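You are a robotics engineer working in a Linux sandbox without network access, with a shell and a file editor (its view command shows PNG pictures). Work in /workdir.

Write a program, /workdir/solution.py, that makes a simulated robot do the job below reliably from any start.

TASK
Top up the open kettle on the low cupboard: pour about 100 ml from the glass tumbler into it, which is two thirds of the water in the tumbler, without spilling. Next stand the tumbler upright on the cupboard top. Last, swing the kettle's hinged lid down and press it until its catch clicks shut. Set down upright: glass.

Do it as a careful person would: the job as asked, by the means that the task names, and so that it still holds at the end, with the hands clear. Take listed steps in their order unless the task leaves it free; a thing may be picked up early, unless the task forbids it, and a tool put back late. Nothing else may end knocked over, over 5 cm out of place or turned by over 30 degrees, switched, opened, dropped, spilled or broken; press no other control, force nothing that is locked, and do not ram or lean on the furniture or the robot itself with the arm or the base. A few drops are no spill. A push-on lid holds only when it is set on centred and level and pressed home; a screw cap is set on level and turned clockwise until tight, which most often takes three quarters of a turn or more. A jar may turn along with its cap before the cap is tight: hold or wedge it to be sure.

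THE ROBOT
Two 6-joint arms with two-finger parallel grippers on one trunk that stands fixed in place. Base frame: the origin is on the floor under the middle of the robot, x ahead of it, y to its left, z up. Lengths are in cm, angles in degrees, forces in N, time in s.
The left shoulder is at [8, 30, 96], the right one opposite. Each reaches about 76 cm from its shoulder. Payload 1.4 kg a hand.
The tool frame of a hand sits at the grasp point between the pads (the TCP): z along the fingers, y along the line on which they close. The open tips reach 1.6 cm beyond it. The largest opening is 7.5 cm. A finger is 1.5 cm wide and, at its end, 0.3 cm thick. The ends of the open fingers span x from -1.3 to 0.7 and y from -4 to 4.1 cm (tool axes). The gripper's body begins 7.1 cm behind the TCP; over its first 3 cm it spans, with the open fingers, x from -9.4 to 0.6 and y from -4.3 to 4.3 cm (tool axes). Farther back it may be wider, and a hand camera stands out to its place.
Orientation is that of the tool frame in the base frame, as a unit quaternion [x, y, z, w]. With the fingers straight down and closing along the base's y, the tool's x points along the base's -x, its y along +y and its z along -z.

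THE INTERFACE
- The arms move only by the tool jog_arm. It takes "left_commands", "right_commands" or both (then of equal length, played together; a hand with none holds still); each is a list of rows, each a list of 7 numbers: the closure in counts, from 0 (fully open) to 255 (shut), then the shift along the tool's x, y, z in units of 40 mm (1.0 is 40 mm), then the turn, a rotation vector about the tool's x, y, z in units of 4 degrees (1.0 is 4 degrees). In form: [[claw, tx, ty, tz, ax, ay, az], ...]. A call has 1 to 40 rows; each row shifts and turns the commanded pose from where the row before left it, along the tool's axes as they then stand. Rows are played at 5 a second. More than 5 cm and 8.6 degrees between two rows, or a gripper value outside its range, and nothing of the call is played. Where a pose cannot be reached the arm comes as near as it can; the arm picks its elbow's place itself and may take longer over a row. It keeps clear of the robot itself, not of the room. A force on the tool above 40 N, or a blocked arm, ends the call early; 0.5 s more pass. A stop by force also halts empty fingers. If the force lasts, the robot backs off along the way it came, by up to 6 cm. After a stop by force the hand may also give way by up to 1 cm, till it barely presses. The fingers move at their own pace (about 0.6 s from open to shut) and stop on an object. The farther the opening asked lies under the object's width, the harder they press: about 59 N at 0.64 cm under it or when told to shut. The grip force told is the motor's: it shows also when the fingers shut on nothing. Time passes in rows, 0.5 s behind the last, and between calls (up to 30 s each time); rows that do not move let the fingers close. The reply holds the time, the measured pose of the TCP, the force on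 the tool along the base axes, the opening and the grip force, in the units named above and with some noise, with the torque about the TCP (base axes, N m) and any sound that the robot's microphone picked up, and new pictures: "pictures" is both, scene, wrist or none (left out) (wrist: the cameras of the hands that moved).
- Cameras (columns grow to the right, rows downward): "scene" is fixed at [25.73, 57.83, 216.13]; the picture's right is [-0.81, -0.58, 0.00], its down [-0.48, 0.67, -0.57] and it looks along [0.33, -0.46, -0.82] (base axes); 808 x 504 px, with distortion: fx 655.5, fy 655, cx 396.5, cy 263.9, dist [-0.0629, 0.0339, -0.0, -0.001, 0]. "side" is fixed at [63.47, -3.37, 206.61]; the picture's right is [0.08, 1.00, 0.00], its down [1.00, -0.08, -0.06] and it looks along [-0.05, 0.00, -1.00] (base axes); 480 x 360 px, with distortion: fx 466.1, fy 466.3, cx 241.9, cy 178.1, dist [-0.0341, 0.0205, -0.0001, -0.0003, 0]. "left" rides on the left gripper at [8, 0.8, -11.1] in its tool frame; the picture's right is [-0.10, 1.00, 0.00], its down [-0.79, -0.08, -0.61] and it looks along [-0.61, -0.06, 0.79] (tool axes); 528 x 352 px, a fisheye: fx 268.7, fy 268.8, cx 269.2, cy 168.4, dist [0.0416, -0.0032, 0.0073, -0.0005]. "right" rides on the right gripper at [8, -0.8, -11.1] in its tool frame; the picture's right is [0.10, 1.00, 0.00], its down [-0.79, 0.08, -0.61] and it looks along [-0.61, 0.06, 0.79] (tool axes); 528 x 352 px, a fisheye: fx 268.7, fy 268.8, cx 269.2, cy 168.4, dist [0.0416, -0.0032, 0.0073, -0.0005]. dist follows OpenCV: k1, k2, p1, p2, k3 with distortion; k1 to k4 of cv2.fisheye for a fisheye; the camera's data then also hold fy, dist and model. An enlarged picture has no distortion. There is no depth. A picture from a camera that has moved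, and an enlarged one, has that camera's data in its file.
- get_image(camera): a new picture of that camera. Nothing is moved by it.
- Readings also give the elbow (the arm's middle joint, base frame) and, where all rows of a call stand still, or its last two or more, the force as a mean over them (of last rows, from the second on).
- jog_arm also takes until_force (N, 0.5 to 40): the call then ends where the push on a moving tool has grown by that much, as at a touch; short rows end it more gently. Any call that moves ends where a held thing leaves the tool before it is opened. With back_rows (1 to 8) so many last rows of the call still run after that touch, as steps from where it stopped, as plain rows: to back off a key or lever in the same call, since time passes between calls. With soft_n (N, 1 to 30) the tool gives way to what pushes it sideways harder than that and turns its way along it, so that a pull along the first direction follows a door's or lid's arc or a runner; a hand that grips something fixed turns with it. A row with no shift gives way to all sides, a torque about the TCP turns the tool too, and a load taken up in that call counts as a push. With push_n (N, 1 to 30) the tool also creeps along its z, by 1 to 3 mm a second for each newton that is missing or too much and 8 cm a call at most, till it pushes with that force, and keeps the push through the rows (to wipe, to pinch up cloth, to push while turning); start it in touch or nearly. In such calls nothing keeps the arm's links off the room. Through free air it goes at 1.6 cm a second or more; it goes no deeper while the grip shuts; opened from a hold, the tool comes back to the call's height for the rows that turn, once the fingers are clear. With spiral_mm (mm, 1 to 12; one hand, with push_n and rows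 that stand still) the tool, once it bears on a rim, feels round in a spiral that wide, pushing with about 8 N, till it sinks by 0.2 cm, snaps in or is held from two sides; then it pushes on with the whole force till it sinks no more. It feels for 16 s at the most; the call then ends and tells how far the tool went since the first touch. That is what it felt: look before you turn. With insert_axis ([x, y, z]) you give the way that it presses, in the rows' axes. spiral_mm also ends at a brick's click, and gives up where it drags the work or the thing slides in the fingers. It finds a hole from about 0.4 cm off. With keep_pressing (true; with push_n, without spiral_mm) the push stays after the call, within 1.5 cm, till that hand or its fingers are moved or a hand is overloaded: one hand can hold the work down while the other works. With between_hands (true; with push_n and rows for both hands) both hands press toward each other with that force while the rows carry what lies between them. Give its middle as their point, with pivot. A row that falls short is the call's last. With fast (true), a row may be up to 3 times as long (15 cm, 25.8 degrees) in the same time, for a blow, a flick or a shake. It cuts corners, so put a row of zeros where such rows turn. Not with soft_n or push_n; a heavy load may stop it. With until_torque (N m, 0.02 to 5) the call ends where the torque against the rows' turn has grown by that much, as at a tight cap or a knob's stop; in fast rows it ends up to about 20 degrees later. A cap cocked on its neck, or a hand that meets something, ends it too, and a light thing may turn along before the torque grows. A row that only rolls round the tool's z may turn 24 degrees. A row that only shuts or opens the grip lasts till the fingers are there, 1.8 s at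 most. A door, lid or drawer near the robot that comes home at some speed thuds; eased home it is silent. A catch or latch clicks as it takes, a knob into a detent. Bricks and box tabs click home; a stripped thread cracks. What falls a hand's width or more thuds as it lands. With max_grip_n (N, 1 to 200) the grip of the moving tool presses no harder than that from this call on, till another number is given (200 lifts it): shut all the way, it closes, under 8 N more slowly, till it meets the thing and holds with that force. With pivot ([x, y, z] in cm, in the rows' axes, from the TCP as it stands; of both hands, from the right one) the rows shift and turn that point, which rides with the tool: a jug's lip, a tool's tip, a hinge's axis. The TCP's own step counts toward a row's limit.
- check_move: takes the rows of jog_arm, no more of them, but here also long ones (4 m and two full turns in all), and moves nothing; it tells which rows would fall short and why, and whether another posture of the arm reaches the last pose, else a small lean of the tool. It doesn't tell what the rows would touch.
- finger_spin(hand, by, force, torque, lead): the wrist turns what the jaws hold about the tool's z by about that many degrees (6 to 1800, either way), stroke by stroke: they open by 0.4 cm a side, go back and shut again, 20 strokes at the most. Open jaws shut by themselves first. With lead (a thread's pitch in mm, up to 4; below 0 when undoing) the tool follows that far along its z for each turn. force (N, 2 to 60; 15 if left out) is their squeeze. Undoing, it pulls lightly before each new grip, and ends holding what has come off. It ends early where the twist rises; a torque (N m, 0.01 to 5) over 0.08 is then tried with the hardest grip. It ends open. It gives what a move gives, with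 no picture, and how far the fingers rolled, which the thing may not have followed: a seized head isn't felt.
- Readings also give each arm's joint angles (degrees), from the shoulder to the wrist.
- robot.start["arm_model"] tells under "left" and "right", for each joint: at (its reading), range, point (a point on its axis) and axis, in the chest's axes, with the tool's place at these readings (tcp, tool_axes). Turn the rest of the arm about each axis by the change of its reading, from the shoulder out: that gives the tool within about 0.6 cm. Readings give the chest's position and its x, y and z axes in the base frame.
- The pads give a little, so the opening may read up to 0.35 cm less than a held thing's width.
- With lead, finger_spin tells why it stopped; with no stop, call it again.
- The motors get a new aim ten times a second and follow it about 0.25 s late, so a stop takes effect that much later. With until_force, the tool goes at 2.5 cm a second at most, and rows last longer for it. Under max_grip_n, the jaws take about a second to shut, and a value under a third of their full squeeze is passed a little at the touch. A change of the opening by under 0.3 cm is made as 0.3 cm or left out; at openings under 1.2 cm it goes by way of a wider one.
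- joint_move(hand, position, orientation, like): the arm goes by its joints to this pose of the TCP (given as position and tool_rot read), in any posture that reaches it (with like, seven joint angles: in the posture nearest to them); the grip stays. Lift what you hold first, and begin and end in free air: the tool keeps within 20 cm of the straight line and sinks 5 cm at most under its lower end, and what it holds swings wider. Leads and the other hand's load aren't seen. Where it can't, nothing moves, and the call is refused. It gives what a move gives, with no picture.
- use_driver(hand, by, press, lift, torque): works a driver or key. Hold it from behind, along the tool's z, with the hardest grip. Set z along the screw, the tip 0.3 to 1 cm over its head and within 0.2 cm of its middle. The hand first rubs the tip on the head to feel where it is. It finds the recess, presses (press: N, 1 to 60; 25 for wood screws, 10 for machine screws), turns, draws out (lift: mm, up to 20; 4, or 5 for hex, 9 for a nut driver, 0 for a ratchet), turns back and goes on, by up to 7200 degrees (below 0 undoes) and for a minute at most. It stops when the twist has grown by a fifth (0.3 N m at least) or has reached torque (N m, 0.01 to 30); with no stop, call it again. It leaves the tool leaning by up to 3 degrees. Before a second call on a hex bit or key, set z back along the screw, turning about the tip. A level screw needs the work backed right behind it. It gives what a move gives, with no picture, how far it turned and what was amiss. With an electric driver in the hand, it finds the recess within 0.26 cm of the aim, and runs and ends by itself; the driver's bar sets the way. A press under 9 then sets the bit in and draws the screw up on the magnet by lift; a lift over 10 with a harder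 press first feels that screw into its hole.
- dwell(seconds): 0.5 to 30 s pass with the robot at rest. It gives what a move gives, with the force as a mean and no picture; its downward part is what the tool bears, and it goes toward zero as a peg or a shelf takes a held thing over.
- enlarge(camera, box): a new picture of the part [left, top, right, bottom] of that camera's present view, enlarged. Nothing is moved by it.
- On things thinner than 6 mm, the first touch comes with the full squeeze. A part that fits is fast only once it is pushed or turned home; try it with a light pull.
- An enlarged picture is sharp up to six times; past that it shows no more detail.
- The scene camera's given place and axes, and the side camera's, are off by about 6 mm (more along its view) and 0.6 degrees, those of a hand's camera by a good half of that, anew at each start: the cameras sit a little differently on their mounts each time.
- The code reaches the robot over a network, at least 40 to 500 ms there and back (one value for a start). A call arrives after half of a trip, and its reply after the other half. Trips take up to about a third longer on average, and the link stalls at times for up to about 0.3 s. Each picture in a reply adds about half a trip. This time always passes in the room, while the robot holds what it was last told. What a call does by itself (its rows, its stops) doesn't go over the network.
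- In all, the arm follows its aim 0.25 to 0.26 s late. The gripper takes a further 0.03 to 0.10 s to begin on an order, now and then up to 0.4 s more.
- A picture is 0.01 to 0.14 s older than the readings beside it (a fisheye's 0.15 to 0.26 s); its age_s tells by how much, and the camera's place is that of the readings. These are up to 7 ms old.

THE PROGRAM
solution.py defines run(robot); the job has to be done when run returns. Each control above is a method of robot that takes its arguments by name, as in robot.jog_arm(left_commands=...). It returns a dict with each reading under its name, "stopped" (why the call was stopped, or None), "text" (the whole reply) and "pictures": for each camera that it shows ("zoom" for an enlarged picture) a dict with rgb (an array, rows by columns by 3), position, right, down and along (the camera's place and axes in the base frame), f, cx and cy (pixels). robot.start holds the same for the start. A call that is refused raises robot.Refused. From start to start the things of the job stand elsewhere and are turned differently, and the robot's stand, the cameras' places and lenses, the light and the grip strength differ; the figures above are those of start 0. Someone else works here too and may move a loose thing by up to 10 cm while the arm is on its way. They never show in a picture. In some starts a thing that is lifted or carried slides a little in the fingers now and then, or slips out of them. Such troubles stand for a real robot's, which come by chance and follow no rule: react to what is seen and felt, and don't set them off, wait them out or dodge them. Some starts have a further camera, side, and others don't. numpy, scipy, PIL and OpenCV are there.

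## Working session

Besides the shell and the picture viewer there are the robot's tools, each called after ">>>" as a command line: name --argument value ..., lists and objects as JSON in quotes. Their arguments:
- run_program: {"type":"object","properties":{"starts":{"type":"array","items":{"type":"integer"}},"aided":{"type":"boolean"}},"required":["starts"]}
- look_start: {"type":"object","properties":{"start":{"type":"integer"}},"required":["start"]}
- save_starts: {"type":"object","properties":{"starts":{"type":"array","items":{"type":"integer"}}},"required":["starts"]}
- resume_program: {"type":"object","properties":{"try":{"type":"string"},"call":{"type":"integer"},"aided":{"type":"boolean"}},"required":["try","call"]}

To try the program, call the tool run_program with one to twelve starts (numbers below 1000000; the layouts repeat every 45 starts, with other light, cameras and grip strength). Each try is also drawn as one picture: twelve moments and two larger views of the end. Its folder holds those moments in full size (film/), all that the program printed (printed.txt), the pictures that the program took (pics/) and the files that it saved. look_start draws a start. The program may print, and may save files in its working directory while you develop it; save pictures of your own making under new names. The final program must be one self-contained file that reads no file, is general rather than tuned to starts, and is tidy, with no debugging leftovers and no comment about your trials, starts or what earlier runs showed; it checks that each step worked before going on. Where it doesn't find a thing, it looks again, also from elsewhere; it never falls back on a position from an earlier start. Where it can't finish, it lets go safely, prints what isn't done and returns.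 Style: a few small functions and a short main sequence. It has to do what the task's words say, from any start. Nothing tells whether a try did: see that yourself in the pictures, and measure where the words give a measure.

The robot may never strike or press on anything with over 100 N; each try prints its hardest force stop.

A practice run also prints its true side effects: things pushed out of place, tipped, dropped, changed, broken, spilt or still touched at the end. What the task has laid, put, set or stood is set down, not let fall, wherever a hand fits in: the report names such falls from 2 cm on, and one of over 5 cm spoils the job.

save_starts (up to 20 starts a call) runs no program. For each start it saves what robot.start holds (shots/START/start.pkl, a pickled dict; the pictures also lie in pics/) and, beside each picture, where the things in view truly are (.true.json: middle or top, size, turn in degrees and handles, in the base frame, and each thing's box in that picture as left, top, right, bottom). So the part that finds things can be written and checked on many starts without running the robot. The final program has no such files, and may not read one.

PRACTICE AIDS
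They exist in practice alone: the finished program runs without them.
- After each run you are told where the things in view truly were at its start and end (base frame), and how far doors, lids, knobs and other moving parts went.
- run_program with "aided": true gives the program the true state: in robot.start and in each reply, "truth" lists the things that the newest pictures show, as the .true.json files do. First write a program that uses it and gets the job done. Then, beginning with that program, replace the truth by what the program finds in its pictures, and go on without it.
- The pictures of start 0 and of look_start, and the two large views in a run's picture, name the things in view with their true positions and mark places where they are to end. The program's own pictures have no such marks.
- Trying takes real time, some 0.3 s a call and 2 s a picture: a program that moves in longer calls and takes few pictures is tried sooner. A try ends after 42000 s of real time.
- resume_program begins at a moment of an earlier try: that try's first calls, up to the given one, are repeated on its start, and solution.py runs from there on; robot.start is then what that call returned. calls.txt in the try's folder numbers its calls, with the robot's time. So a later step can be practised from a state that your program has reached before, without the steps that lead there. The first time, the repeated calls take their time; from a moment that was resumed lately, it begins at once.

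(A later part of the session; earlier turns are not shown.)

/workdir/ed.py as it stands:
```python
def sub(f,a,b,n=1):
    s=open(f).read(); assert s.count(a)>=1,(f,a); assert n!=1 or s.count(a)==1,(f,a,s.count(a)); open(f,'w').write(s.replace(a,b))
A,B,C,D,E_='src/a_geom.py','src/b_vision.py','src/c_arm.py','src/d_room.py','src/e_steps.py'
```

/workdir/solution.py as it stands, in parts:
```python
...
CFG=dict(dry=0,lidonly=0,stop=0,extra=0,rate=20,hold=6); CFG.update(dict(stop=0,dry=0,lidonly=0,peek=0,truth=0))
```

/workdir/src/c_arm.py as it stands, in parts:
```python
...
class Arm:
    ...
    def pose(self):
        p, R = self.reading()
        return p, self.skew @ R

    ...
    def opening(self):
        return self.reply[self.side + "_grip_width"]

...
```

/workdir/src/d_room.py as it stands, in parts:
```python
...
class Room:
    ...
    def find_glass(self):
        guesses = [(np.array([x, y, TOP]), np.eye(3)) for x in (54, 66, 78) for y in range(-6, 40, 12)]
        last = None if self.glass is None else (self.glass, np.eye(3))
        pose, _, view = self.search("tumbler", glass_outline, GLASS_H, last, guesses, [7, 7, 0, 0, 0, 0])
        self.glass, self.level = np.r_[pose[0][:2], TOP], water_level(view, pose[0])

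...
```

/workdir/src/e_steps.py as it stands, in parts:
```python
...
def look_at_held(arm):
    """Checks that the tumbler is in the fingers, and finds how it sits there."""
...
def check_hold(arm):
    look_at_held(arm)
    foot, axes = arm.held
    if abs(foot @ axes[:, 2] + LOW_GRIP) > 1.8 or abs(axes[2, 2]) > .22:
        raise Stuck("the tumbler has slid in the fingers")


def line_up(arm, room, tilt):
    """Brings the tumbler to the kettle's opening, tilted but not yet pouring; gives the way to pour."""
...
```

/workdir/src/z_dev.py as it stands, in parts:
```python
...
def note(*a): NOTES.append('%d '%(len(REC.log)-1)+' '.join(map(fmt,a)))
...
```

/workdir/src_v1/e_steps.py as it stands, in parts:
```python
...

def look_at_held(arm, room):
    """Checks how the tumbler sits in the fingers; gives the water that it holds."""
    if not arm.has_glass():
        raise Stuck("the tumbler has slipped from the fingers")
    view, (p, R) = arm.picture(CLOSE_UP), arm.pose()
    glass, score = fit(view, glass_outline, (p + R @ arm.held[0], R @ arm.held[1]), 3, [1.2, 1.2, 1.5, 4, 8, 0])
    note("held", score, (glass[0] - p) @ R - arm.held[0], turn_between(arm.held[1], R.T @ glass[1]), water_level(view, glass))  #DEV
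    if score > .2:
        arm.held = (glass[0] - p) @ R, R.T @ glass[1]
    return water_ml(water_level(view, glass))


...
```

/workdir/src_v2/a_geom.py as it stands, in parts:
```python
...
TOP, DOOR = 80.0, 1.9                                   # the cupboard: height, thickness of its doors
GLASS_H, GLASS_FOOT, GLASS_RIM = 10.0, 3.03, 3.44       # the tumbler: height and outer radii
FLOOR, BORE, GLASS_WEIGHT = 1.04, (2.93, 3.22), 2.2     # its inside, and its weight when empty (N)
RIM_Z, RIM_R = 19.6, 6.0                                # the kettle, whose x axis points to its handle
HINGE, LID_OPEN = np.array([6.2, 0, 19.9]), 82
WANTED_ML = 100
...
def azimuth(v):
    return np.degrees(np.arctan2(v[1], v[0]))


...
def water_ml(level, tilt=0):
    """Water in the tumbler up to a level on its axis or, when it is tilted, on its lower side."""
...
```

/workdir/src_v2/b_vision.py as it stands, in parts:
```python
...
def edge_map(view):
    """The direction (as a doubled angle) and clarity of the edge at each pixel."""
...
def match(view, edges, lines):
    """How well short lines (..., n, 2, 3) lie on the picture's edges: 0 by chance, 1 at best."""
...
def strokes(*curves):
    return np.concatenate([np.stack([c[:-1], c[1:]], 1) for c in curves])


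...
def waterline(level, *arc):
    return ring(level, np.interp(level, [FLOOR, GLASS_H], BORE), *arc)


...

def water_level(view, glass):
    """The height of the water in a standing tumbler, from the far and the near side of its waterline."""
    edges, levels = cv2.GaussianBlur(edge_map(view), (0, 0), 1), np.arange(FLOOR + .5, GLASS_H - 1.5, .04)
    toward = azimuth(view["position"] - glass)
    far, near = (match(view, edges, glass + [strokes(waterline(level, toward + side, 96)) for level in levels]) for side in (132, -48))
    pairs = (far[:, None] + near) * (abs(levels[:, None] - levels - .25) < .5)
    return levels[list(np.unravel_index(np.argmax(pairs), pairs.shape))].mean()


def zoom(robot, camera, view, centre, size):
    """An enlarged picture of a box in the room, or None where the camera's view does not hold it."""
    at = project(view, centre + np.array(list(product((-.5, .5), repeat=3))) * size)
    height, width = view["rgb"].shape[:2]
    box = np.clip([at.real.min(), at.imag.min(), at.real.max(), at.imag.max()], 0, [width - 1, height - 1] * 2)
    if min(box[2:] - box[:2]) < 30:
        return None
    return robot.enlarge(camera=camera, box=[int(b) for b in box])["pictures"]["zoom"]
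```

```bash
cd /workdir && cat src/c_arm.py src/d_room.py
```

```text
# ---------------------------------------------------------------- moving
class Arm:
    """One arm, moved to tool poses in the room. Its command leads the goal by as much as it gives way."""

    STIFFNESS = 10, 80, 80      # of the wrist, elbow and shoulder, N m / rad

    def __init__(self, robot, side):
        self.robot, self.side, self.reply = robot, side, robot.start
        way = 1 if side == "left" else -1
        self.shoulder = np.array(robot.start["chest position"]) + [6, 30 * way, 0]
        self.rest = np.array([31., 36 * way, 89]), aim(15 * way, 70)
        self.claw, self.heard, self.lost = 0, "", False
        self.load = 0               # downward force on the tool, N
        self.held = None            # the tumbler's pose in tool axes
        self.width = None           # the opening that went with it
        self.place = None           # where it is to be stood down
        self.skew = np.eye(3)       # turns the tool's axes as read into its true ones
        self.mount = None           # where its camera sees the TCP, in tool axes
        self.trim = np.zeros(6)     # what the lead has proved to lack
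        self.goal = self.command = self.reading()

    def reading(self):
        return np.array(self.reply[self.side + "_position"]), Rot.from_quat(self.reply[self.side + "_tool_rot"]).as_matrix()

    def pose(self):
        p, R = self.reading()
        return p, self.skew @ R

    def led(self, p, R, extra=0, lift=-.3):
        """The command under which the arm rests at p, R with its load and an extra one. lift turns each joint up."""
        R = self.skew.T @ R
        joints, axis, _ = linkage(self.shoulder, p, R)
        for joint, lever, stiffness in zip(joints, (p - joints) @ np.cross(axis, UP) / 100, self.STIFFNESS):
            turn = rot(axis, -np.degrees((self.load + extra) * lever / stiffness) - lift)
            p, R = joint + turn @ (p - joint), turn @ R
        return p + self.trim[:3], rot(self.trim[3:], 1) @ R

    def call(self, control, **arguments):
        try:
            self.reply = control(**arguments)
        except self.robot.Refused as why:
            raise Stuck(f"a move was refused ({why})")

    def play(self, commands):
        """Steps through the commands, five a second."""
        rows = [[self.claw, *map(float, np.r_[(p - p0) @ R0, turn_between(R0, R) @ R0] / 4)]
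                for (p0, R0), (p, R) in zip([self.command] + commands, commands)]
        self.call(self.robot.jog_arm, **{self.side + "_commands": rows})
        self.command = commands[-1]
        self.heard += str(self.reply.get("heard", ""))
        if self.reply["stopped"] or "out of reach" in self.reply["text"]:
            why = (self.reply["stopped"] or "out of reach").split(";")[0]
            self.call(self.robot.dwell, seconds=.5)
            self.load *= self.has_glass()
            self.goal, self.trim = self.pose(), np.zeros(6)
            self.command, self.lost = self.led(*self.goal), True
            raise Stuck(f"the {self.side} arm fell short ({why})")

    def move(self, *stops, speed=13, spin=30):
        """Goes smoothly by way of the stops. A load is carried a little high and let down at the end, so friction helps bear it."""
        self.goal, start = stops[-1], self.command
        way = [self.led(*stop, lift=2) for stop in stops] if self.load else [self.led(*stop) for stop in stops]
        way = np.array([np.r_[p, turn_between(start[1], R)] for p, R in [start, *way, self.led(*self.goal)]])
        steps = np.diff(way[:-1], axis=0)
        rows = 5 * np.maximum(np.linalg.norm(steps[:, :3] * [1, 1, 1.7], axis=1) / speed, np.linalg.norm(steps[:, 3:], axis=1) / spin)
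        times = np.cumsum([0, *rows * min(1, 29 / (rows.sum() + .01)), 7 if self.load else 0])
        blend = 5 if times[-1] > 3 else 2
        path = [np.convolve(np.interp(np.arange(2 - blend, times[-1] + blend), times, part), np.ones(blend) / blend, "valid") for part in way.T]
        self.play([(at[:3], rot(at[3:], 1) @ start[1]) for at in np.transpose(path)])

    def resume(self):
        """Sets the command anew where the free hand is, as a move that fell short leaves it unknown."""
        p, R = self.reading()
        self.call(self.robot.joint_move, hand=self.side, position=p.tolist(), orientation=Rot.from_matrix(R).as_quat().tolist(),
                  like=self.reply[self.side + "_joint angles"])
        self.command, self.lost = (p, R), False

    def settle(self, within=.2):
        """Trims the lead until the arm reads its goal."""
        before = self.trim
        for _ in range(5):
            p, R = self.pose()
            miss = np.r_[self.goal[0] - p, turn_between(R, self.goal[1])]
            off = max(np.linalg.norm(miss[:3]), np.linalg.norm(miss[3:]) / 4)
            if off < within:
                return
            self.trim = self.trim + .8 * miss
            self.move(self.goal, speed=7, spin=10)
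        if off > 1.2:
            self.trim = before
            raise Stuck(f"the {self.side} hand is held up")

    def grip(self, claw):
        self.claw = claw
        self.play([self.command] * 5)

    def opening(self):
        return self.reply[self.side + "_grip_width"]

    def has_glass(self):
        return 6 < self.opening() < 7.1

    def above(self, height):
        """The tool pose that has the tumbler upright, so high over its place."""
        return holding((self.place[0] + height * UP, self.place[1]), self.held)

    def hull(self):
        hand = hand_hull(0) if self.claw and self.held is None else OPEN_HAND
        return hand if self.held is None else np.vstack([hand, GLASS_HULL @ self.held[1].T + self.held[0]])

    def picture(self, box=None):
        """The hand camera's picture, with the camera placed where it truly sits on the hand."""
        if box:
            view = self.robot.enlarge(camera=self.side, box=box)["pictures"]["zoom"]
        else:
            view = self.robot.get_image(camera=self.side)["pictures"][self.side]
        p, R = self.reading()
        if self.mount is None:
            self.mount = (fit(view, finger_outline, (p, R), 0, [1.3, 1.3, 1.3, 0, 0, 0])[0][0] - p) @ R
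        axes = {name: self.skew @ view[name] for name in ("right", "down", "along")}
        return {**view, **axes, "position": p + self.skew @ (view["position"] - R @ self.mount - p)}

    def look(self, view, outline, pose, middle, spread, least):
        """Finds an upright thing in a picture of this hand, and corrects the tool's axes by how it leans there."""
        (foot, R), score = fit(view, outline, pose, middle, spread)
        note("look", self.side, score, foot + R @ (middle * UP) - pose[0] - middle * UP, np.degrees(R[:2, 2]))  #DEV
        if score < least:
            return None
        p, lean = self.reading()[0], np.degrees(np.cross(R[:, 2], UP))
        self.skew = rot(lean, .8) @ self.skew
        return p + rot(lean, .8) @ (foot + R @ (middle * UP) - p) - middle * UP, rot(lean, 1) @ R


# ---------------------------------------------------------------- the room
class Room:
    """Where the kettle, the tumbler and the cupboard's front edge are."""

    WORK = np.array([67, 3, 88]), np.array([40, 66, 16])
    FARTHEST = 83
    LOOKOUTS = ([38, 26, 106], -25), ([44, 40, 104], -45)

    def __init__(self, robot, scout):
        self.robot, self.scout = robot, scout
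        self.error = np.zeros(3)        # of the scene camera
        self.kettle = self.glass = self.front = self.level = None
        self.lid = LID_OPEN

    def cameras(self):
        yield from (name for name in ("scene", "side") if name in self.robot.start["pictures"])
        for spot, az in self.LOOKOUTS:
            self.scout.move((np.array(spot, float), aim(az, 60)))
            yield self.scout.side
        self.scout.move(self.scout.rest)

    def picture(self, camera, centre, size):
        by_hand = camera == self.scout.side
        view = zoom(self.robot, camera, self.scout.picture() if by_hand else self.robot.start["pictures"][camera], centre, size)
        return view and {**view, "position": view["position"] - self.error * (camera == "scene")}

    def check(self, camera, outline, pose, height):
        """Looks closely for a thing near a pose; gives its pose and its match, and the picture."""
        view = self.picture(camera, pose[0] + height / 2 * UP, np.array([.7, .7, .8]) * height + 6)
        if view is None:
            return pose, 0, None
        sway = np.array([0, 0, 2, 4, 4, 0]) * (camera == self.scout.side)
        return *fit(view, outline, pose, height / 2, sway + [3, 3, 0, 0, 0, 8]), view

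    def search(self, name, outline, height, last, guesses, spread):
        """Looks where a thing last stood, then all over the cupboard with one camera after the other."""
        for camera in self.cameras():
            found = self.check(camera, outline, last, height) if last else (None, 0)
            if found[1] < .42 and (view := self.picture(camera, *self.WORK)):
                sway = np.array([0, 0, 2, 3, 3, 0]) * (camera == self.scout.side)
                fits = sorted((fit(view, outline, guess, height / 2, sway + spread) for guess in guesses), key=lambda f: -f[1])
                found = max((self.check(camera, outline, pose, height) for pose, _ in fits[:3]), key=lambda f: f[1])
            note("search", name, camera, found[1], found[0] and found[0][0])  #DEV
            if found[1] > .42 and found[0][0][0] < self.FARTHEST:
                if camera == self.scout.side:
                    self.scout.move(self.scout.rest)
                return found
        raise Stuck(f"the {name} was not found")

    def kettle_outline(self, eye):
        return kettle_outline(eye, self.lid)

    def find_kettle(self):
        guesses = [(np.array([66, -8, TOP]), rot(UP, yaw)) for yaw in range(0, 360, 20)]
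        last = self.kettle and (np.r_[self.kettle[0][:2], TOP], self.kettle[1])
        (foot, R), _, _ = self.search("kettle", self.kettle_outline, 30, last, guesses, [20, 20, 0, 0, 0, 12])
        self.kettle = np.r_[foot[:2], TOP], rot(UP, azimuth(R[:, 0]))

    def find_lid(self):
        """Tells whether the lid stands open or lies on the kettle."""
        def score(angle):
            return self.check("scene", lambda eye: kettle_outline(eye, angle), self.kettle, 30)[1]

        note("lid?", score(0), score(LID_OPEN))  #DEV
        self.lid = max((0, LID_OPEN), key=score)

    def find_glass(self):
        guesses = [(np.array([x, y, TOP]), np.eye(3)) for x in (54, 66, 78) for y in range(-6, 40, 12)]
        last = None if self.glass is None else (self.glass, np.eye(3))
        pose, _, view = self.search("tumbler", glass_outline, GLASS_H, last, guesses, [7, 7, 0, 0, 0, 0])
        self.glass, self.level = np.r_[pose[0][:2], TOP], water_level(view, pose[0])

    def moved(self, outline, pose, height):
        """Tells whether a thing has gone from where the scene camera showed it."""
        (foot, _), score, _ = self.check("scene", outline, pose, height)
        note("still", score, foot - pose[0])  #DEV
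        return score < .25 or np.linalg.norm(foot - pose[0]) > 1

    def find_front(self):
        for camera in self.cameras():
            if view := self.picture(camera, np.array([55, -3, 72]), np.array([16, 80, 16])):
                fits = [fit(view, cupboard_outline, (np.array([x, -5, TOP]), np.eye(3)), 0, [4, 16, 0, 0, 0, 1])
                        for x in range(45, 70, 5)]
                (self.front, _), score = max(fits, key=lambda f: f[1])
                note("front", camera, score, self.front, np.array(sorted(f[1] for f in fits)))  #DEV
                if score > .2:
                    return
        raise Stuck("the cupboard's edge was not found")

    def correct(self, error):
        """Takes an error out of all that the scene camera has shown."""
        self.error, self.front, self.glass = self.error + error, self.front - error, self.glass - error
        self.kettle = self.kettle[0] - error, self.kettle[1]


# ---------------------------------------------------------------- planning
def leeway(arm, room, poses, hull, with_lid=True):
    """For each tool pose, the least of its clearance and its spare reach."""
    p, R = map(np.array, zip(*poses))
    pts = p[:, None] + hull @ R.swapaxes(1, 2)
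    return np.min([kettle_gap(pts, room.kettle, with_lid), cupboard_gap(pts[:, :len(OPEN_HAND)], room.front),
                   linkage(arm.shoulder, p, R)[2] - .5], 0)


def route(arm, room, pose, lift=0):
    """The stops on the way to a pose, drawing back toward the robot as far as is needed to get round the kettle."""
    def stops(x):
        return [start, *[(np.minimum(p, [x, 99, 199]), R) for p, R in (start, pose)], pose]

    def cost(way):
        total = 0
        for a, b in zip(way, way[1:]):
            tight = np.maximum(3.5 - leeway(arm, room, between(a, b, np.linspace(0, 1, 12)), arm.hull()), 0)
            total += np.linalg.norm(b[0] - a[0]) * (1 + 10 * np.mean(tight ** 2))
        return total

    start = arm.goal[0] + lift * UP, arm.goal[1]
    return min((stops(room.kettle[0][0] - back) for back in (-99, *range(8, 32, 4))), key=cost)


def holding(glass, held):
    """The tool pose that puts the held tumbler at a pose."""
    R = glass[1] @ held[1].T
    return glass[0] - R @ held[0], R


def hold(height, pitch, back=0):
    """The tumbler's pose in tool axes when the fingers take it at that height."""
    R = aim(0, pitch).T
    return R @ [back, 0, -height], R


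def grip_height(pitch, low):
    """How high the fingers go in, so that the camera under them clears the top."""
    return 5.5 if low else max(5.5, 12 - pitch / 4)


def approach_leeway(arm, room, spot, low, az, pitch):
    holds = [hold(grip_height(pitch, low), pitch, back) for back in (0, 8)] + [hold(LOW_GRIP + up, 0) for up in (0, 8)] * low
    return leeway(arm, room, [holding((spot, rot(UP, az)), held) for held in holds], OPEN_HAND).min()


def best_approach(arm, room, spot, low):
    """The roomiest way to take the tumbler at a spot: its rating, its direction and the hand's pitch going in."""
    def rated(az, pitch):
        room_left = min(approach_leeway(arm, room, spot, low, az, pitch), 2.5)
        return room_left - .03 * (30 - pitch) - .004 * abs(az - outward), az, pitch

    outward = azimuth(spot - arm.shoulder)
    return max(rated(outward + off, pitch) for off in range(-42, 25, 3) for pitch in (30, 24, 18) + (13,) * low)


def handover_spot(left, right, room):
    """The place by the front edge that suits both hands best, and the left hand's direction there."""
    def rated(inside, y):
        spot = np.array([room.front[0] + inside, room.kettle[0][1] + y, TOP])
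        giving, az, _ = best_approach(left, room, spot, False)
        carried = np.linspace(room.glass, spot, 8)[1:, None] + GLASS_HULL
        worst = min(giving, best_approach(right, room, spot, True)[0], kettle_gap(carried, room.kettle).min() - 1.5)
        return worst + .05 * min(kettle_gap(spot + GLASS_HULL, room.kettle), 6) + .2 * inside, spot, az

    return max((rated(inside, y) for inside in (3.5, 4.5) for y in range(13, 38)), key=lambda r: r[0])[1:]


def further_in(arm, room):
    """The arm's place, moved away from the edge as far as the hand has room."""
    foot, R = arm.place
    for shift in (2.5, 2, 1.5, 1, .5, 0):
        poses = [holding((np.r_[foot[:2] + shift * X[:2], TOP + up], R), arm.held) for up in (0, 8)]
        if not shift or leeway(arm, room, poses, arm.hull()).min() > 1.2:
            return foot + shift * X, R


def pouring(room, held, way, tilt, rise=0):
    """The tool pose for a tilt. way: the tumbler's side that pours, the direction, the lip's place over the opening."""
    side, toward, lip = way
    R, full = (rot(UP, toward) @ rot(Y, t) @ rot(UP, -side) for t in (tilt, 68))
    pivot = room.kettle[0] + (RIM_Z + rise) * UP + rot(UP, toward) @ lip
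    pivot -= full @ (GLASS_RIM * heading(side) + (GLASS_H - LOW_GRIP) * UP)
    return holding((pivot - LOW_GRIP * R[:, 2], R), held)


def best_pour(arm, room):
    def rated(way):
        side, _, lip = way
        room_left = leeway(arm, room, [pouring(room, arm.held, way, t) for t in (20, 35, 52, 76)], hull).min()
        return min(room_left, 1.8) - .2 * lip[2] - .15 * abs(lip[1]) - .1 * abs(lip[0] + 1) - .02 * abs(abs(side) - 55)

    def reaches(way):
        return linkage(arm.shoulder, *pouring(room, arm.held, way, 76))[2] > -1

    hull = arm.hull()
    ways = [way for way in product((-75, -60, -45, 45, 60, 75), range(-180, 180, 10), [(-1, 0, 4)]) if reaches(way)]
    lips = list(product((-2.5, -1, .5), (-2, -1, 0, 1, 2), (3.5, 4.5, 5.5)))
    best = sorted(ways, key=rated)[-12:]
    return max(((side, toward, lip) for side, toward, _ in best for lip in lips), key=rated)


def on_lid(kettle, way, angle, off):
    """The tool pose that has the fingertips beside the lid's knob, so far off its outer face."""
    side, az, pitch = way
    R = aim(az, pitch)
    return kettle[0] + kettle[1] @ (HINGE + rot(Y, angle) @ [-8, 3.1 * side, off]) - 1.3 * R[:, 2], R


def best_push(arms, room):
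    def rated(choice):
        arm, way = choice
        start = leeway(arm, room, [on_lid(room.kettle, way, LID_OPEN, 6)], hand_hull(0))
        swing = leeway(arm, room, [on_lid(room.kettle, way, a, 1.5) for a in (80, 55, 25, 0)], hand_hull(0)[20:], False)
        knob = kettle[0] + kettle[1] @ [-1.3, 0, 22]
        p, R = on_lid(kettle, way, 0, 1.2)
        beside = np.linalg.norm(p + hand_hull(0) @ R.T - knob, axis=1).min() - .5
        return min(start.min(), swing.min(), beside, 2) + .02 * way[2] - .003 * abs(way[1] - azimuth(kettle[0] - arm.shoulder))

    kettle = room.kettle
    return max(((arm, (side, azimuth(kettle[0] - arm.shoulder) + off, pitch)) for arm in arms for side in (-1, 1)
                for off in range(-30, 31, 10) for pitch in range(10, 50, 5)), key=rated)
```

```bash
cd /workdir && cat src/e_steps.py src/z_dev.py; cat build.sh final.sh; cat t7.py t8.py; cat ed.py
```

```text
# ---------------------------------------------------------------- handling the tumbler
def close_in(arm, room, low):
    """Looks at the tumbler from nearer and nearer until the fingers are lined up; gives its pose and the hand's pitch."""
    _, az, pitch = best_approach(arm, room, room.glass, low)
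    glass, spread = room.glass, [4.5, 4.5, 3, 6, 6, 0]
    arm.move(*route(arm, room, holding((glass, rot(UP, az)), hold(13, pitch + 15, 16))))
    for back, in_view_from_above in ((8, True), (4, True), (4, False)):
        arm.settle()
        seen = arm.look(arm.picture(CLOSE_UP), lambda eye: glass_outline(eye, room.level), (glass, np.eye(3)), 5, spread, .18)
        if seen is None or in_view_from_above and room.moved(glass_outline, (room.glass, np.eye(3)), GLASS_H):
            raise Stuck("the tumbler is no longer in front of the hand")
        glass, spread = seen[0], [1.8, 1.8, 1.5, 3, 3, 0]
        room.correct((room.glass - glass) * [1, 1, 0])
        if back == 8 or approach_leeway(arm, room, room.glass, low, az, pitch) < .5:
            _, az, pitch = best_approach(arm, room, room.glass, low)
        note("appr", az, pitch, approach_leeway(arm, room, room.glass, low, az, pitch))  #DEV
        if approach_leeway(arm, room, room.glass, low, az, pitch) < -.5:
            raise Stuck("the tumbler is out of reach")
        arm.move(holding((glass, rot(UP, az)), hold(grip_height(pitch, low), pitch, back)), speed=9)
    return (glass, rot(UP, az)), pitch


def take(arm, room, low):
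    """Grips the tumbler, low and level or from above."""
    place, pitch = close_in(arm, room, low)
    for held in [hold(grip_height(pitch, low), pitch)] + [hold(LOW_GRIP, 0, .2)] * low:
        arm.move(holding(place, held), speed=5, spin=20)
        arm.settle()
    tell("at", arm)  #DEV
    arm.grip(255)
    if not arm.has_glass():
        raise Stuck("the fingers missed the tumbler")
    arm.held, arm.place, arm.width, arm.trim = held, place, arm.opening(), np.zeros(6)
    arm.load = GLASS_WEIGHT + water_ml(room.level) / 100


def look_at_held(arm):
    """Checks that the tumbler is in the fingers, and finds how it sits there."""
    if not arm.has_glass():
        raise Stuck("the tumbler has slipped from the fingers")
    view, (p, R), (foot, axes) = arm.picture(CLOSE_UP), arm.pose(), arm.held
    felt = (arm.opening() - arm.width) * GLASS_H / 2 / (GLASS_RIM - GLASS_FOOT)
    spread = np.array([1.2, 1.2, 1.5, 4, 10, 0])
    glass, score = max((fit(view, glass_outline, (p + R @ (foot - slid * axes[:, 2]), R @ axes), 3, share * spread)
                        for slid, share in [(0, .15), (0, 1)] + [(felt, 1)] * (abs(felt) > 1)), key=lambda f: f[1])
    note("held", score, felt, (glass[0] - p) @ R - arm.held[0], turn_between(arm.held[1], R.T @ glass[1]))  #DEV
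    if score > .28:
        arm.held, arm.width = ((glass[0] - p) @ R, R.T @ glass[1]), arm.opening()


def put_down(arm, room, lift=0):
    """Stands the tumbler at the arm's place, lets go and draws the hand back."""
    arm.move(*route(arm, room, arm.above(4), lift))
    look_at_held(arm)
    arm.move(arm.above(1.5), speed=8)
    arm.settle(.4)
    tell("over", arm)  #DEV
    arm.load, arm.goal = 0, arm.above(0)
    arm.play(between(arm.command, arm.led(*arm.goal), eased(14)))
    tell("down", arm)  #DEV
    room.glass = np.r_[arm.place[0][:2], TOP]
    let_go(arm, room)


def let_go(arm, room):
    """Opens the hand, backs it straight off and brings it to rest."""
    arm.load, arm.held = 0, None
    arm.grip(0)
    tell("open", arm)  #DEV
    p, R = arm.goal
    if np.linalg.norm(p - arm.rest[0]) > 10:
        arm.move((p - 8 * heading(azimuth(R[:, 2])) + UP, R), speed=7)
    arm.trim = np.zeros(6)
    arm.move(*route(arm, room, arm.rest))
    if arm.lost:
        arm.resume()


def withdraw(arm, room, why):
    """After a mishap: brings the hand to rest, standing the tumbler down first if it holds it."""
    for _ in range(3):
        print("Drawing back, as", why)
        note("AGAIN", why)  #DEV
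        try:
            return put_down(arm, room) if arm.held and arm.has_glass() else let_go(arm, room)
        except Stuck as again:
            why = again
    raise why


# ---------------------------------------------------------------- pouring
def check_hold(arm):
    look_at_held(arm)
    foot, axes = arm.held
    if abs(foot @ axes[:, 2] + LOW_GRIP) > 1.8 or abs(axes[2, 2]) > .22:
        raise Stuck("the tumbler has slid in the fingers")


def line_up(arm, room, tilt):
    """Brings the tumbler to the kettle's opening, tilted but not yet pouring; gives the way to pour."""
    arm.move(*route(arm, room, pouring(room, arm.held, best_pour(arm, room), 0, 3), lift=3)[:-1])
    tell("near", arm)  #DEV
    check_hold(arm)
    room.find_kettle()
    stood, way = room.kettle, best_pour(arm, room)
    note("way", way[0], way[1], np.array(way[2]))  #DEV
    arm.move(*route(arm, room, pouring(room, arm.held, way, 0, 3)))
    tell("by", arm)  #DEV
    for rise, spread in ((3, [2.5, 2.5, 2.5, 6, 6, 5]), (0, [1, 1, 1, 3, 3, 3])):
        check_hold(arm)
        arm.move(pouring(room, arm.held, way, tilt, rise), speed=8, spin=16)
        arm.settle(.5)
        tell("rdy", arm)  #DEV
        seen = arm.look(arm.picture(), kettle_outline, room.kettle, RIM_Z, spread, .2)
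        if seen is None:
            raise Stuck("the kettle is no longer under the tumbler")
        room.kettle = seen
    check_hold(arm)
    arm.move(pouring(room, arm.held, way, tilt), speed=7, spin=10)
    arm.settle(.3)
    if room.moved(kettle_outline, stood, 30):
        raise Stuck("the kettle has been moved")
    return way


def pour(arm, room, way, start, keep):
    """Tips the tumbler briskly, so that the water leaves its lip cleanly, and rights it when just so much is left."""
    end = tilt_keeping(keep) + OVER_TILT
    tell("go%.1f" % start, arm); peek(arm, room)  #DEV
    note("end lee", leeway(arm, room, [pouring(room, arm.held, way, end)], arm.hull()), linkage(arm.shoulder, *pouring(room, arm.held, way, end))[2])  #DEV
    if CFG["dry"]: end = start + 4  #DEV
    tilts = np.r_[np.linspace(start, end, 11)[1:], [end] * 5, np.linspace(end, 20, 11)[1:]]
    leaving = np.interp(range(len(tilts)), [8, 18], [(water_ml(room.level) - keep) / 100, 0])
    arm.load = GLASS_WEIGHT + keep / 100
    try:
        arm.play([arm.led(*pouring(room, arm.held, way, tilt), extra) for tilt, extra in zip(tilts, leaving)])
    finally:
        arm.move(pouring(room, arm.held, way, 0, 2))
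    tell("up", arm); peek(arm, room)  #DEV
    look_at_held(arm)


def top_up(left, right, room):
    """Pours, after handing the tumbler over where need be, until it stands again with the right amount left."""
    room.find_glass()
    full = water_ml(room.level)
    keep, poured = np.clip(full - (WANTED_ML + full * 2 / 3) / 2, 35, 70), False
    for _ in range(9):
        room.find_kettle()
        room.find_glass()
        note("room", room.glass, room.level, water_ml(room.level))  #DEV
        if poured: note("poured", full - water_ml(room.level), "of", full, "aim", full - keep)  #DEV
        if poured and CFG["dry"]: return  #DEV
        if poured and water_ml(room.level) < keep + 12:
            print(f"Poured about {full - water_ml(room.level):.0f} ml of {full:.0f} ml; the tumbler stands.")
            return
        here, there = (best_approach(right, room, at, True)[0] for at in (room.glass, handover_spot(left, right, room)[0]))
        note("rating", here, there)  #DEV
        arm = right if here > min(there - .8, 1.6) else left
        try:
            take(arm, room, low=arm is right)
            if arm is right:
                tilt = min(tilt_keeping(water_ml(room.level)) - 12, 36)
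                way, poured = line_up(right, room, tilt), True
                pour(right, room, way, tilt, keep)
                right.place = further_in(right, room)
            else:
                spot, az = handover_spot(left, right, room)
                left.place = np.r_[spot[:2], left.place[0][2]], rot(UP, az)
            put_down(arm, room, lift=2 * (arm is left))
        except Stuck as why:
            withdraw(arm, room, why)
    raise Stuck("the tumbler could not be emptied far enough")


# ---------------------------------------------------------------- the lid
def lay_fingers_on_lid(arm, room, az):
    """Looks at the kettle from close by, then swings the lid down with the shut fingers if it stands open."""
    arm.move(*route(arm, room, (room.kettle[0] + 26 * UP - 21 * heading(az), aim(az, 38))))
    arm.settle()
    seen = arm.look(arm.picture(), room.kettle_outline, room.kettle, RIM_Z, [3, 3, 3, 6, 6, 6], .25)
    if seen is None:
        raise Stuck("the kettle is no longer in front of the hand")
    room.kettle = seen
    way = best_push([arm], room)[1]
    note("push", arm.side, np.array(way))  #DEV
    arm.grip(255)
    arm.move(*route(arm, room, on_lid(seen, way, room.lid, 6)))
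    arm.settle()
    tell("lid0", arm); peek(arm, room)  #DEV
    arm.move(*[on_lid(seen, way, angle, 1.5) for angle in np.linspace(room.lid, 0, 12)], speed=4)
    arm.goal, room.lid = on_lid(seen, way, 0, 1), 0
    tell("lid1", arm); peek(arm, room)  #DEV


def press_home(arm):
    """Presses down and lets up, harder each time, until the catch clicks; then lifts the fingers off."""
    for force in (10, 14, 18, 22, 27, 32):
        if "click" not in arm.heard:
            arm.play([arm.led(*arm.goal, -push) for push in np.interp(range(28), [-1, 13, 15, 27], [0, force, force, 0])])
            tell("press%d" % force, arm)  #DEV
    p, R = arm.goal
    arm.move((p + 4 * UP - 4 * R[:, 2], R), speed=8)


def shut_lid(arms, room):
    for _ in range(4):
        room.find_kettle()
        arm, (_, az, _) = best_push(arms, room)
        arm.heard = ""
        try:
            lay_fingers_on_lid(arm, room, az)
            press_home(arm)
            arm.move(*route(arm, room, arm.rest))
        except Stuck as why:
            withdraw(arm, room, why)
        room.find_lid()
        peek(arm, room)  #DEV
        if "click" in arm.heard and room.lid == 0:
            print("The lid has clicked shut.")
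            return
    raise Stuck("its catch did not click")


def run(robot):
    left, right = Arm(robot, "left"), Arm(robot, "right")
    room = Room(robot, left)
    left_to_do = "pouring, standing the tumbler down and shutting the lid"
    try:
        for arm in (right, left):
            arm.move(arm.rest)
        room.find_front()
        if CFG["lidonly"]: return shut_lid((right, left), room)  #DEV
        top_up(left, right, room)
        if CFG["stop"]: return  #DEV
        left_to_do = "shutting the lid"
        shut_lid((right, left), room)
    except Stuck as why:
        print(f"Not done: {left_to_do}, as {why}.")


import pickle, re
class Rec:
    def __init__(s,robot):
        s.r=robot; s.start=robot.start; s.Refused=robot.Refused; s.log=[('start',{},s.strip(robot.start))]; s.truth={}; s.keep(robot.start)
    def keep(s,r):
        for t in r.get('truth') or []: s.truth[t['name']]=t
    def strip(s,r):
        o={k:v for k,v in r.items() if k not in('pictures','scene','left','right','side')}
        o['pictures']={c:{k:v for k,v in p.items() if k!='rgb'} for c,p in r.get('pictures',{}).items()}
        return o
    def __getattr__(s,n):
        def f(**kw):
            r=getattr(s.r,n)(**kw); s.log.append((n,kw,s.strip(r))); s.keep(r); return r
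        return f
NOTES=[]
def fmt(x):
    if isinstance(x,np.ndarray): return '['+' '.join('%.2f'%v for v in x.ravel())+']'
    return '%.2f'%x if isinstance(x,(float,np.floating)) else str(x)
def note(*a): NOTES.append('%d '%(len(REC.log)-1)+' '.join(map(fmt,a)))
def tell(tag,a):
    p,R=a.pose();r=a.reply;g=REC.truth.get('brush glass');l=REC.truth.get('kettle lid')
    if g and CFG.get('truth',1) and not tag.startswith(('press','end')):
        a.robot.get_image(camera='scene');g=REC.truth['brush glass'];l=REC.truth['kettle lid']
    extra=[f'{k}={v}' for k,v in r.items() if re.search('sound|heard|click|thud|mic',k+' '+(v if isinstance(v,str) and k!='text' else ''))]
    extra+=[l[:60] for l in r['text'].split('\n') if 'out of reach' in l]
    if tag[:3] in('lid','pre'): t=('lid',l and l['now'],'F',np.array(r[a.side+'_contact_force']))
    elif a.held is not None: t=('est',p+R@(a.held[0]+5*a.held[1][:,2]),np.degrees(np.arccos(min(1,(R@a.held[1])[2,2]))),'true',g and g['centre'],g and g['tilt'],'w',r[a.side+'_grip_width'])
    else: t=('p',p,'true',g and g['centre'],g and g['tilt'])
    note(tag,a.side[0],'t',r['time'],'miss',np.r_[a.goal[0]-p,turn_between(R,a.goal[1])],'trim',a.trim,*t,*extra)
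def peek(a,room):
    if CFG.get('peek',1): room.picture('scene',room.kettle[0]+22*UP,np.array([20,20,14]))
main=run
def run(robot):
    global REC
    REC=robot=Rec(robot)
    for k,v in CFG.items():
        if isinstance(v,dict): CFG[k]=v.get(round(robot.start['pictures']['scene']['f'],1),v[None])
    try: main(robot)
    except Stuck as e: print('STUCK',e)
    except Exception as e:
        import traceback; print('CRASH',traceback.format_exc()[-400:])
    finally:
        pickle.dump(robot.log,open('log.pkl','wb'));open('notes.txt','w').write('\n'.join(NOTES)+'\n')
        for n in NOTES:
            pass
#!/bin/bash
# dev build: build.sh "dry=1,..."
cd /workdir
(cat src/[a-e]_*.py src/z_dev.py; echo "CFG=dict(dry=0,lidonly=0,stop=0,extra=0,rate=20,hold=6); CFG.update(dict($1))") > solution.py
#!/bin/bash
# final build: no dev lines
cd /workdir
cat src/[a-e]_*.py | grep -v '#DEV$' > solution.py
python3 - <<'P'
import ast,re,builtins
s=open('/workdir/solution.py').read();t=ast.parse(s)
assert not re.search(r'CFG|note\(|tell\(|peek\(|DEV|open\(',s)
names=[n.id for n in ast.walk(t) if isinstance(n,ast.Name) and isinstance(n.ctx,ast.Load)]+[n.attr for n in ast.walk(t) if isinstance(n,ast.Attribute) and isinstance(n.ctx,ast.Load)]
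defs=[n.name for n in ast.walk(t) if isinstance(n,(ast.FunctionDef,ast.ClassDef))]+[n.id for n in ast.walk(t) if isinstance(n,ast.Name) and isinstance(n.ctx,ast.Store)]
args=[a.arg for n in ast.walk(t) if isinstance(n,ast.arguments) for a in n.args+n.kwonlyargs+[x for x in (n.vararg,n.kwarg) if x]]
print('unused',sorted({d for d in defs+args if d not in names and d not in('_','run','__init__')}))
print('undefined',sorted({n.id for n in ast.walk(t) if isinstance(n,ast.Name) and n.id not in defs+args+dir(builtins)+['np','cv2','Rot','product','why','again']}))
print(len(s.splitlines()),'lines, longest',max(map(len,s.splitlines())))
P
from t5 import *
import re
LV=np.arange(FLOOR+.4,GLASS_H-1.2,.03)
def curves(v,g):
    edges=cv2.GaussianBlur(edge_map(v),(0,0),1); eye=(v['position']-g[0])@g[1]
    return [match(v,edges,g[0]+np.array([strokes(waterline(l,azimuth(eye)+s,120)) for l in LV])@g[1].T) for s in(-60,120)]
def one(run):
    Z={z[0]:z for z in zooms(run)};N=[l.split() for l in open(f'runs/{run}/notes.txt')];out=[];phase=0
    V=dict(heldviews(run,'right'));held=hold(3.5,0,.2);G=None;tilted=False
    for n in N:
        i=int(n[0]);txt=' '.join(n)
        if n[1].startswith('go'): phase=1;tilted=False
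        if n[1]=='rdy': tilted=True
        if n[1:3]==['search','tumbler']:
            G=np.array([float(x) for x in re.search(r'\[(.*)\]',txt).group(1).split()]);v=load(Z[i][2])
            g,s=fit(v,glass_outline,(G,np.eye(3)),5,[4,4,0,0,0,0]); out.append((phase,'scene',s,curves(v,g)));g0=(G,np.eye(3))
        elif n[1]=='look' and i in Z and not tilted and phase==0:
            v=load(Z[i][2]);g0,s=fit(v,lambda e:glass_outline(e,6.55),(g0[0],np.eye(3)),5,[4.5,4.5,3,6,6,0]); out.append((phase,n[2],s,curves(v,g0)))
        elif n[1]=='held' and i in V and not tilted:
            held,s=max((fit(V[i],glass_outline,held,3,sh*np.array([1.2,1.2,1.5,4,10,0])) for sh in(.15,1)),key=lambda f:f[1]); out.append((phase,'held',s,curves(V[i],held)))
    return run,out
if __name__=='__main__':
    pickle.dump(Pool(2).map(one,sys.argv[1:]),open('/tmp/lv.pkl','wb'))
import pickle,numpy as np
from scipy.ndimage import gaussian_filter1d as gf
LV=np.arange(1.44,8.8,.03)
for run,out in pickle.load(open('/tmp/lv.pkl','rb')):
    print(run[-7:],' '.join('%s%.1f/%.1f'%(k[0],LV[np.argmax(c[0])],LV[np.argmax(c[1])]) for ph,k,s,c in out))
    for name,w in(('near',(1,0)),('both',(1,1))):
        print('     ',name,['%.2f'%LV[np.argmax(gf(sum(w[0]*c[0]+w[1]*c[1] for p,k,s,c in out if p==ph and (k!='scene' or sc)),4))] for sc in(1,0) for ph in(0,1)],end='')
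    print()
def sub(f,a,b,n=1):
    s=open(f).read(); assert s.count(a)>=1,(f,a); assert n!=1 or s.count(a)==1,(f,a,s.count(a)); open(f,'w').write(s.replace(a,b))
A,B,C,D,E_='src/a_geom.py','src/b_vision.py','src/c_arm.py','src/d_room.py','src/e_steps.py'
```

```bash
cd /workdir && rm -rf src_v3 && cp -r src src_v3 && cat > /tmp/e.py <<'P'
import sys; sys.path.insert(0,'/workdir')
from ed import *
s=open(B).read()
a=s.index('def water_level(view, glass):'); b=s.index('def zoom(')
s=s[:a]+'''def water_signs(view, glass):
    """For each of the LEVELS, how well a picture of the upright tumbler shows a waterline there."""
    foot, R = glass
    toward = azimuth((view["position"] - foot) @ R)
    lines = np.array([strokes(waterline(level, toward - 60, 120), waterline(level, toward + 120, 120)) for level in LEVELS])
    return match(view, cv2.GaussianBlur(edge_map(view), (0, 0), 1), foot + lines @ R.T)


'''+s[b:]
open(B,'w').write(s)
sub(A,'''RIM_Z, RIM_R = 19.6''','''LEVELS = np.arange(FLOOR + .4, GLASS_H - 1.2, .03)      # where its water may stand
RIM_Z, RIM_R = 19.6''')
sub(C,'''        self.skew = np.eye(3) ''','''        self.sight = None           # its last picture, and the pose of the thing found in it
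        self.skew = np.eye(3) ''')
sub(C,'''        if score < least:
            return None
''','''        if score < least:
            return None
        self.sight = view, (foot, R)
''')
sub(D,'''        self.lid = LID_OPEN

''','''        self.signs = 0                  # of the waterline, summed over the pictures since the last pour
        self.lid = LID_OPEN

''')
sub(D,'''        self.glass, self.level = np.r_[pose[0][:2], TOP], water_level(view, pose[0])
''','''        self.glass = np.r_[pose[0][:2], TOP]
        self.gauge(view, pose)

    def gauge(self, view, glass):
        """Adds what a picture of the upright tumbler shows of its water."""
        self.signs = self.signs + water_signs(view, glass)
        self.level = LEVELS[np.argmax(np.convolve(self.signs, np.hanning(21), "same"))]
        note("level", LEVELS[np.argmax(water_signs(view, glass))], self.level)  #DEV
''')
sub(D,'score < .25 or','score < .2 or')
sub(E_,'''        glass, spread = seen[0], [1.8, 1.8, 1.5, 3, 3, 0]
''','''        glass, spread = seen[0], [1.8, 1.8, 1.5, 3, 3, 0]
        room.gauge(*arm.sight)
''')
sub(E_,'def look_at_held(arm):','def look_at_held(arm, room):')
sub(E_,'''        arm.held, arm.width = ((glass[0] - p) @ R, R.T @ glass[1]), arm.opening()
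''','''        arm.held, arm.width = ((glass[0] - p) @ R, R.T @ glass[1]), arm.opening()
        if glass[1][2, 2] > .99:
            room.gauge(view, glass)
''')
sub(E_,'    look_at_held(arm)\n','    look_at_held(arm, room)\n',n=3)
sub(E_,'def check_hold(arm):','def check_hold(arm, room):')
sub(E_,'    check_hold(arm)\n','    check_hold(arm, room)\n',n=3)
sub(E_,'''    arm.load = GLASS_WEIGHT + keep / 100
    try:''','''    arm.load, room.signs = GLASS_WEIGHT + keep / 100, 0
    try:''')
sub(E_,'''    room.find_glass()
    full = water_ml(room.level)
    keep, poured = np.clip(full - (WANTED_ML + full * 2 / 3) / 2, 35, 70), False
''','''    full = keep = None
''')
sub(E_,'if poured: note(','if full: note(')
sub(E_,'if poured and CFG','if full and CFG')
sub(E_,'if poured and water_ml','if full and water_ml')
sub(E_,'''                way, poured = line_up(right, room, tilt), True
''','''                way = line_up(right, room, tilt)
                full = full or water_ml(room.level)
                keep = np.clip(full - (WANTED_ML + full * 2 / 3) / 2, 35, 70)
''')
P
python3 /tmp/e.py && ./final.sh && ./build.sh "stop=0,dry=0,lidonly=0,peek=0,truth=0" && grep -n "look_at_held\|check_hold" src/e_steps.py; cat sn.sh; ls runs | tail -5
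```

```text
unused []
undefined []
844 lines, longest 144
40:def look_at_held(arm, room):
59:    look_at_held(arm, room)
97:def check_hold(arm, room):
98:    look_at_held(arm, room)
108:    check_hold(arm, room)
115:        check_hold(arm, room)
123:    check_hold(arm, room)
145:    look_at_held(arm, room)
#!/bin/bash
# short notes: sn.sh run [regex]
grep -E "${2:-.}" /workdir/runs/$1/notes.txt | python3 -c "
import sys,re
for l in sys.stdin:
    l=re.sub(r'\[(-?\d+\.\d\d ?){6}\]',lambda m:'['+' '.join('%.1f'%float(x) for x in m.group(0)[1:-1].split())+']',l)
    print(l.replace('-0.0 ','0 ').replace(' 0.0 ',' 0 ').replace(', ',' ').rstrip()[:190])"
025_start19
025_start23
025_start3
025_start4
025_start8
```

>>> run_program --starts '[68,52,65,71,76,70]'

```text
start 68: the program ran to its end; ended at 282 s after 109 calls; force stops 0; side effects: none; picture: runs/026_start68/film.png
truly, at the start (base frame, cm): brush glass middle [62.4, 8.3, 85.0], turned 177.0 degrees; kettle middle [67.0, -11.9, 89.8], turned 90.0 degrees; low cupboard top top [74.8, -10.0, 80.0], turned -90.0 degrees; kettle lid middle [66.9, -9.7, 105.6], turned to 81.9 degrees (shut 0.0, open 82.0); kettle base middle [78.0, -35.2, 81.1], turned -90.0 degrees; kettle switch middle [76.7, -9.5, 82.2], turned to -0.0 degrees (shut 0.0, open 14.0)
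truly, at the end (base frame, cm): brush glass middle [60.7, 6.2, 85.0], turned 178.0 degrees; kettle middle [67.0, -11.9, 89.8], turned 90.0 degrees; low cupboard top top [74.8, -10.0, 80.0], turned -90.0 degrees; kettle lid middle [66.9, -14.7, 99.9], turned to -0.0 degrees (shut 0.0, open 82.0)
truly, parts that move: kettle lid turns from 0 (shut) to 82 (open) degrees: 81.9 at the start, -0 to 81.9 on the way, -0 at the end; kettle switch turns from 0 (shut) to 14 (open) degrees: -0 at the start, -0 to -0 on the way, 0 at the end; soap pump slides from 0 (shut) to 13 (open) mm: -0 at the start, -0 to -0 on the way, -0 at the end; left low cupboard door turns from 0 (shut) to 108 (open) degrees: 0 at the start, 0 to 0 on the way, -0 at the end
Poured about 100 ml of 157 ml; the tumbler stands.
The lid has clicked shut.

start 52: the program ran to its end; ended at 234 s after 97 calls; force stops 0; side effects: none; picture: runs/026_start52/film.png
truly, at the start (base frame, cm): brush glass middle [67.8, 17.4, 85.0], turned 166.0 degrees; kettle middle [66.7, -6.3, 89.8], turned -94.0 degrees; low cupboard top top [79.8, -10.0, 80.0], turned -90.0 degrees; kettle lid middle [66.6, -8.5, 105.6], turned to 81.9 degrees (shut 0.0, open 82.0); kettle switch middle [56.9, -8.0, 82.2], turned to -0.0 degrees (shut 0.0, open 14.0); kettle base middle [83.0, -35.2, 81.1], turned -90.0 degrees
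truly, at the end (base frame, cm): brush glass middle [64.0, 15.4, 85.0], turned 164.0 degrees; kettle middle [66.7, -6.3, 89.8], turned -94.0 degrees; low cupboard top top [79.8, -10.0, 80.0], turned -90.0 degrees; kettle lid middle [66.9, -3.5, 99.9], turned to -0.0 degrees (shut 0.0, open 82.0); kettle switch middle [56.9, -8.0, 82.2], turned to 0.0 degrees (shut 0.0, open 14.0)
truly, parts that move: kettle lid turns from 0 (shut) to 82 (open) degrees: 81.9 at the start, -0 to 81.9 on the way, -0 at the end; kettle switch turns from 0 (shut) to 14 (open) degrees: -0 at the start, -0 to -0 on the way, 0 at the end; soap pump slides from 0 (shut) to 13 (open) mm: -0 at the start, -0 to -0 on the way, -0 at the end; left low cupboard door turns from 0 (shut) to 108 (open) degrees: 0 at the start, 0 to 0 on the way, 0 at the end
Poured about 105 ml of 156 ml; the tumbler stands.
The lid has clicked shut.

start 65: the program ran to its end; ended at 212 s after 102 calls; force stops 0; side effects: none; picture: runs/026_start65/film.png
truly, at the start (base frame, cm): brush glass middle [72.0, 15.5, 85.0], turned -62.0 degrees; kettle middle [71.2, -11.1, 89.8], turned 93.0 degrees; low cupboard top top [79.8, -10.0, 80.0], turned -90.0 degrees; kettle lid middle [71.0, -8.9, 105.6], turned to 81.9 degrees (shut 0.0, open 82.0); kettle base middle [83.0, -35.2, 81.1], turned -90.0 degrees
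truly, at the end (base frame, cm): brush glass middle [65.3, 6.8, 85.0], turned -72.0 degrees; kettle middle [71.2, -11.1, 89.8], turned 93.0 degrees; low cupboard top top [79.8, -10.0, 80.0], turned -90.0 degrees; kettle lid middle [71.3, -13.9, 99.9], turned to -0.0 degrees (shut 0.0, open 82.0)
truly, parts that move: kettle lid turns from 0 (shut) to 82 (open) degrees: 81.9 at the start, -0 to 81.9 on the way, -0 at the end; kettle switch turns from 0 (shut) to 14 (open) degrees: -0 at the start, -0 to -0 on the way, 0 at the end; soap pump slides from 0 (shut) to 13 (open) mm: -0 at the start, -0 to -0 on the way, -0 at the end; left low cupboard door turns from 0 (shut) to 108 (open) degrees: 0 at the start, 0 to 0 on the way, -0 at the end
Poured about 100 ml of 156 ml; the tumbler stands.
The lid has clicked shut.

start 71: the program ran to its end; ended at 215 s after 102 calls; force stops 0; side effects: none; picture: runs/026_start71/film.png
truly, at the start (base frame, cm): brush glass middle [64.3, 24.3, 85.0], turned 106.0 degrees; kettle middle [72.0, -6.9, 89.8], turned 90.0 degrees; low cupboard top top [79.8, -5.0, 80.0], turned -90.0 degrees; kettle lid middle [71.9, -4.7, 105.6], turned to 81.9 degrees (shut 0.0, open 82.0); kettle base middle [83.0, -30.2, 81.1], turned -90.0 degrees
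truly, at the end (base frame, cm): brush glass middle [65.1, 11.0, 85.0], turned 94.0 degrees; kettle middle [72.0, -6.9, 89.8], turned 90.0 degrees; low cupboard top top [79.8, -5.0, 80.0], turned -90.0 degrees; kettle lid middle [71.9, -9.7, 99.9], turned to -0.0 degrees (shut 0.0, open 82.0)
truly, parts that move: kettle lid turns from 0 (shut) to 82 (open) degrees: 81.9 at the start, -0 to 81.9 on the way, -0 at the end; kettle switch turns from 0 (shut) to 14 (open) degrees: -0 at the start, -0 to -0 on the way, 0 at the end; soap pump slides from 0 (shut) to 13 (open) mm: -0 at the start, -0 to -0 on the way, -0 at the end; left low cupboard door turns from 0 (shut) to 108 (open) degrees: 0 at the start, 0 to 0 on the way, 0 at the end
Poured about 101 ml of 157 ml; the tumbler stands.
The lid has clicked shut.

start 76: the program ran to its end; ended at 216 s after 95 calls; force stops 0; side effects: none; picture: runs/026_start76/film.png
truly, at the start (base frame, cm): brush glass middle [72.9, 15.5, 85.0], turned 51.0 degrees; kettle middle [72.0, -6.9, 89.8], turned 90.0 degrees; low cupboard top top [79.8, -5.0, 80.0], turned -90.0 degrees; kettle lid middle [71.9, -4.7, 105.6], turned to 81.9 degrees (shut 0.0, open 82.0); kettle base middle [83.0, -30.2, 81.1], turned -90.0 degrees
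truly, at the end (base frame, cm): brush glass middle [65.2, 11.2, 85.0], turned 48.0 degrees; kettle middle [72.0, -6.9, 89.8], turned 90.0 degrees; low cupboard top top [79.8, -5.0, 80.0], turned -90.0 degrees; kettle lid middle [71.9, -9.7, 99.9], turned to -0.0 degrees (shut 0.0, open 82.0)
truly, parts that move: kettle lid turns from 0 (shut) to 82 (open) degrees: 81.9 at the start, -0 to 81.9 on the way, -0 at the end; kettle switch turns from 0 (shut) to 14 (open) degrees: -0 at the start, -0 to -0 on the way, 0 at the end; soap pump slides from 0 (shut) to 13 (open) mm: -0 at the start, -0 to -0 on the way, -0 at the end; left low cupboard door turns from 0 (shut) to 108 (open) degrees: 0 at the start, 0 to 0 on the way, 0 at the end
Poured about 96 ml of 158 ml; the tumbler stands.
The lid has clicked shut.

start 70: the program ran to its end; ended at 218 s after 96 calls; force stops 0; side effects: none; picture: runs/026_start70/film.png
truly, at the start (base frame, cm): brush glass middle [68.2, 13.8, 85.0], turned -81.0 degrees; kettle middle [67.0, -6.9, 89.8], turned 90.0 degrees; low cupboard top top [74.8, -5.0, 80.0], turned -90.0 degrees; kettle lid middle [66.9, -4.7, 105.6], turned to 81.9 degrees (shut 0.0, open 82.0); kettle base middle [78.0, -30.2, 81.1], turned -90.0 degrees
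truly, at the end (base frame, cm): brush glass middle [60.8, 12.2, 85.0], turned -75.0 degrees; kettle middle [67.0, -6.9, 89.8], turned 90.0 degrees; low cupboard top top [74.8, -5.0, 80.0], turned -90.0 degrees; kettle lid middle [66.9, -9.7, 99.9], turned to -0.0 degrees (shut 0.0, open 82.0)
truly, parts that move: kettle lid turns from 0 (shut) to 82 (open) degrees: 81.9 at the start, -0 to 81.9 on the way, -0 at the end; kettle switch turns from 0 (shut) to 14 (open) degrees: -0 at the start, -0 to -0 on the way, 0 at the end; soap pump slides from 0 (shut) to 13 (open) mm: -0 at the start, -0 to -0 on the way, -0 at the end; left low cupboard door turns from 0 (shut) to 108 (open) degrees: 0 at the start, 0 to 0 on the way, -0 at the end
Poured about 95 ml of 156 ml; the tumbler stands.
The lid has clicked shut.
```

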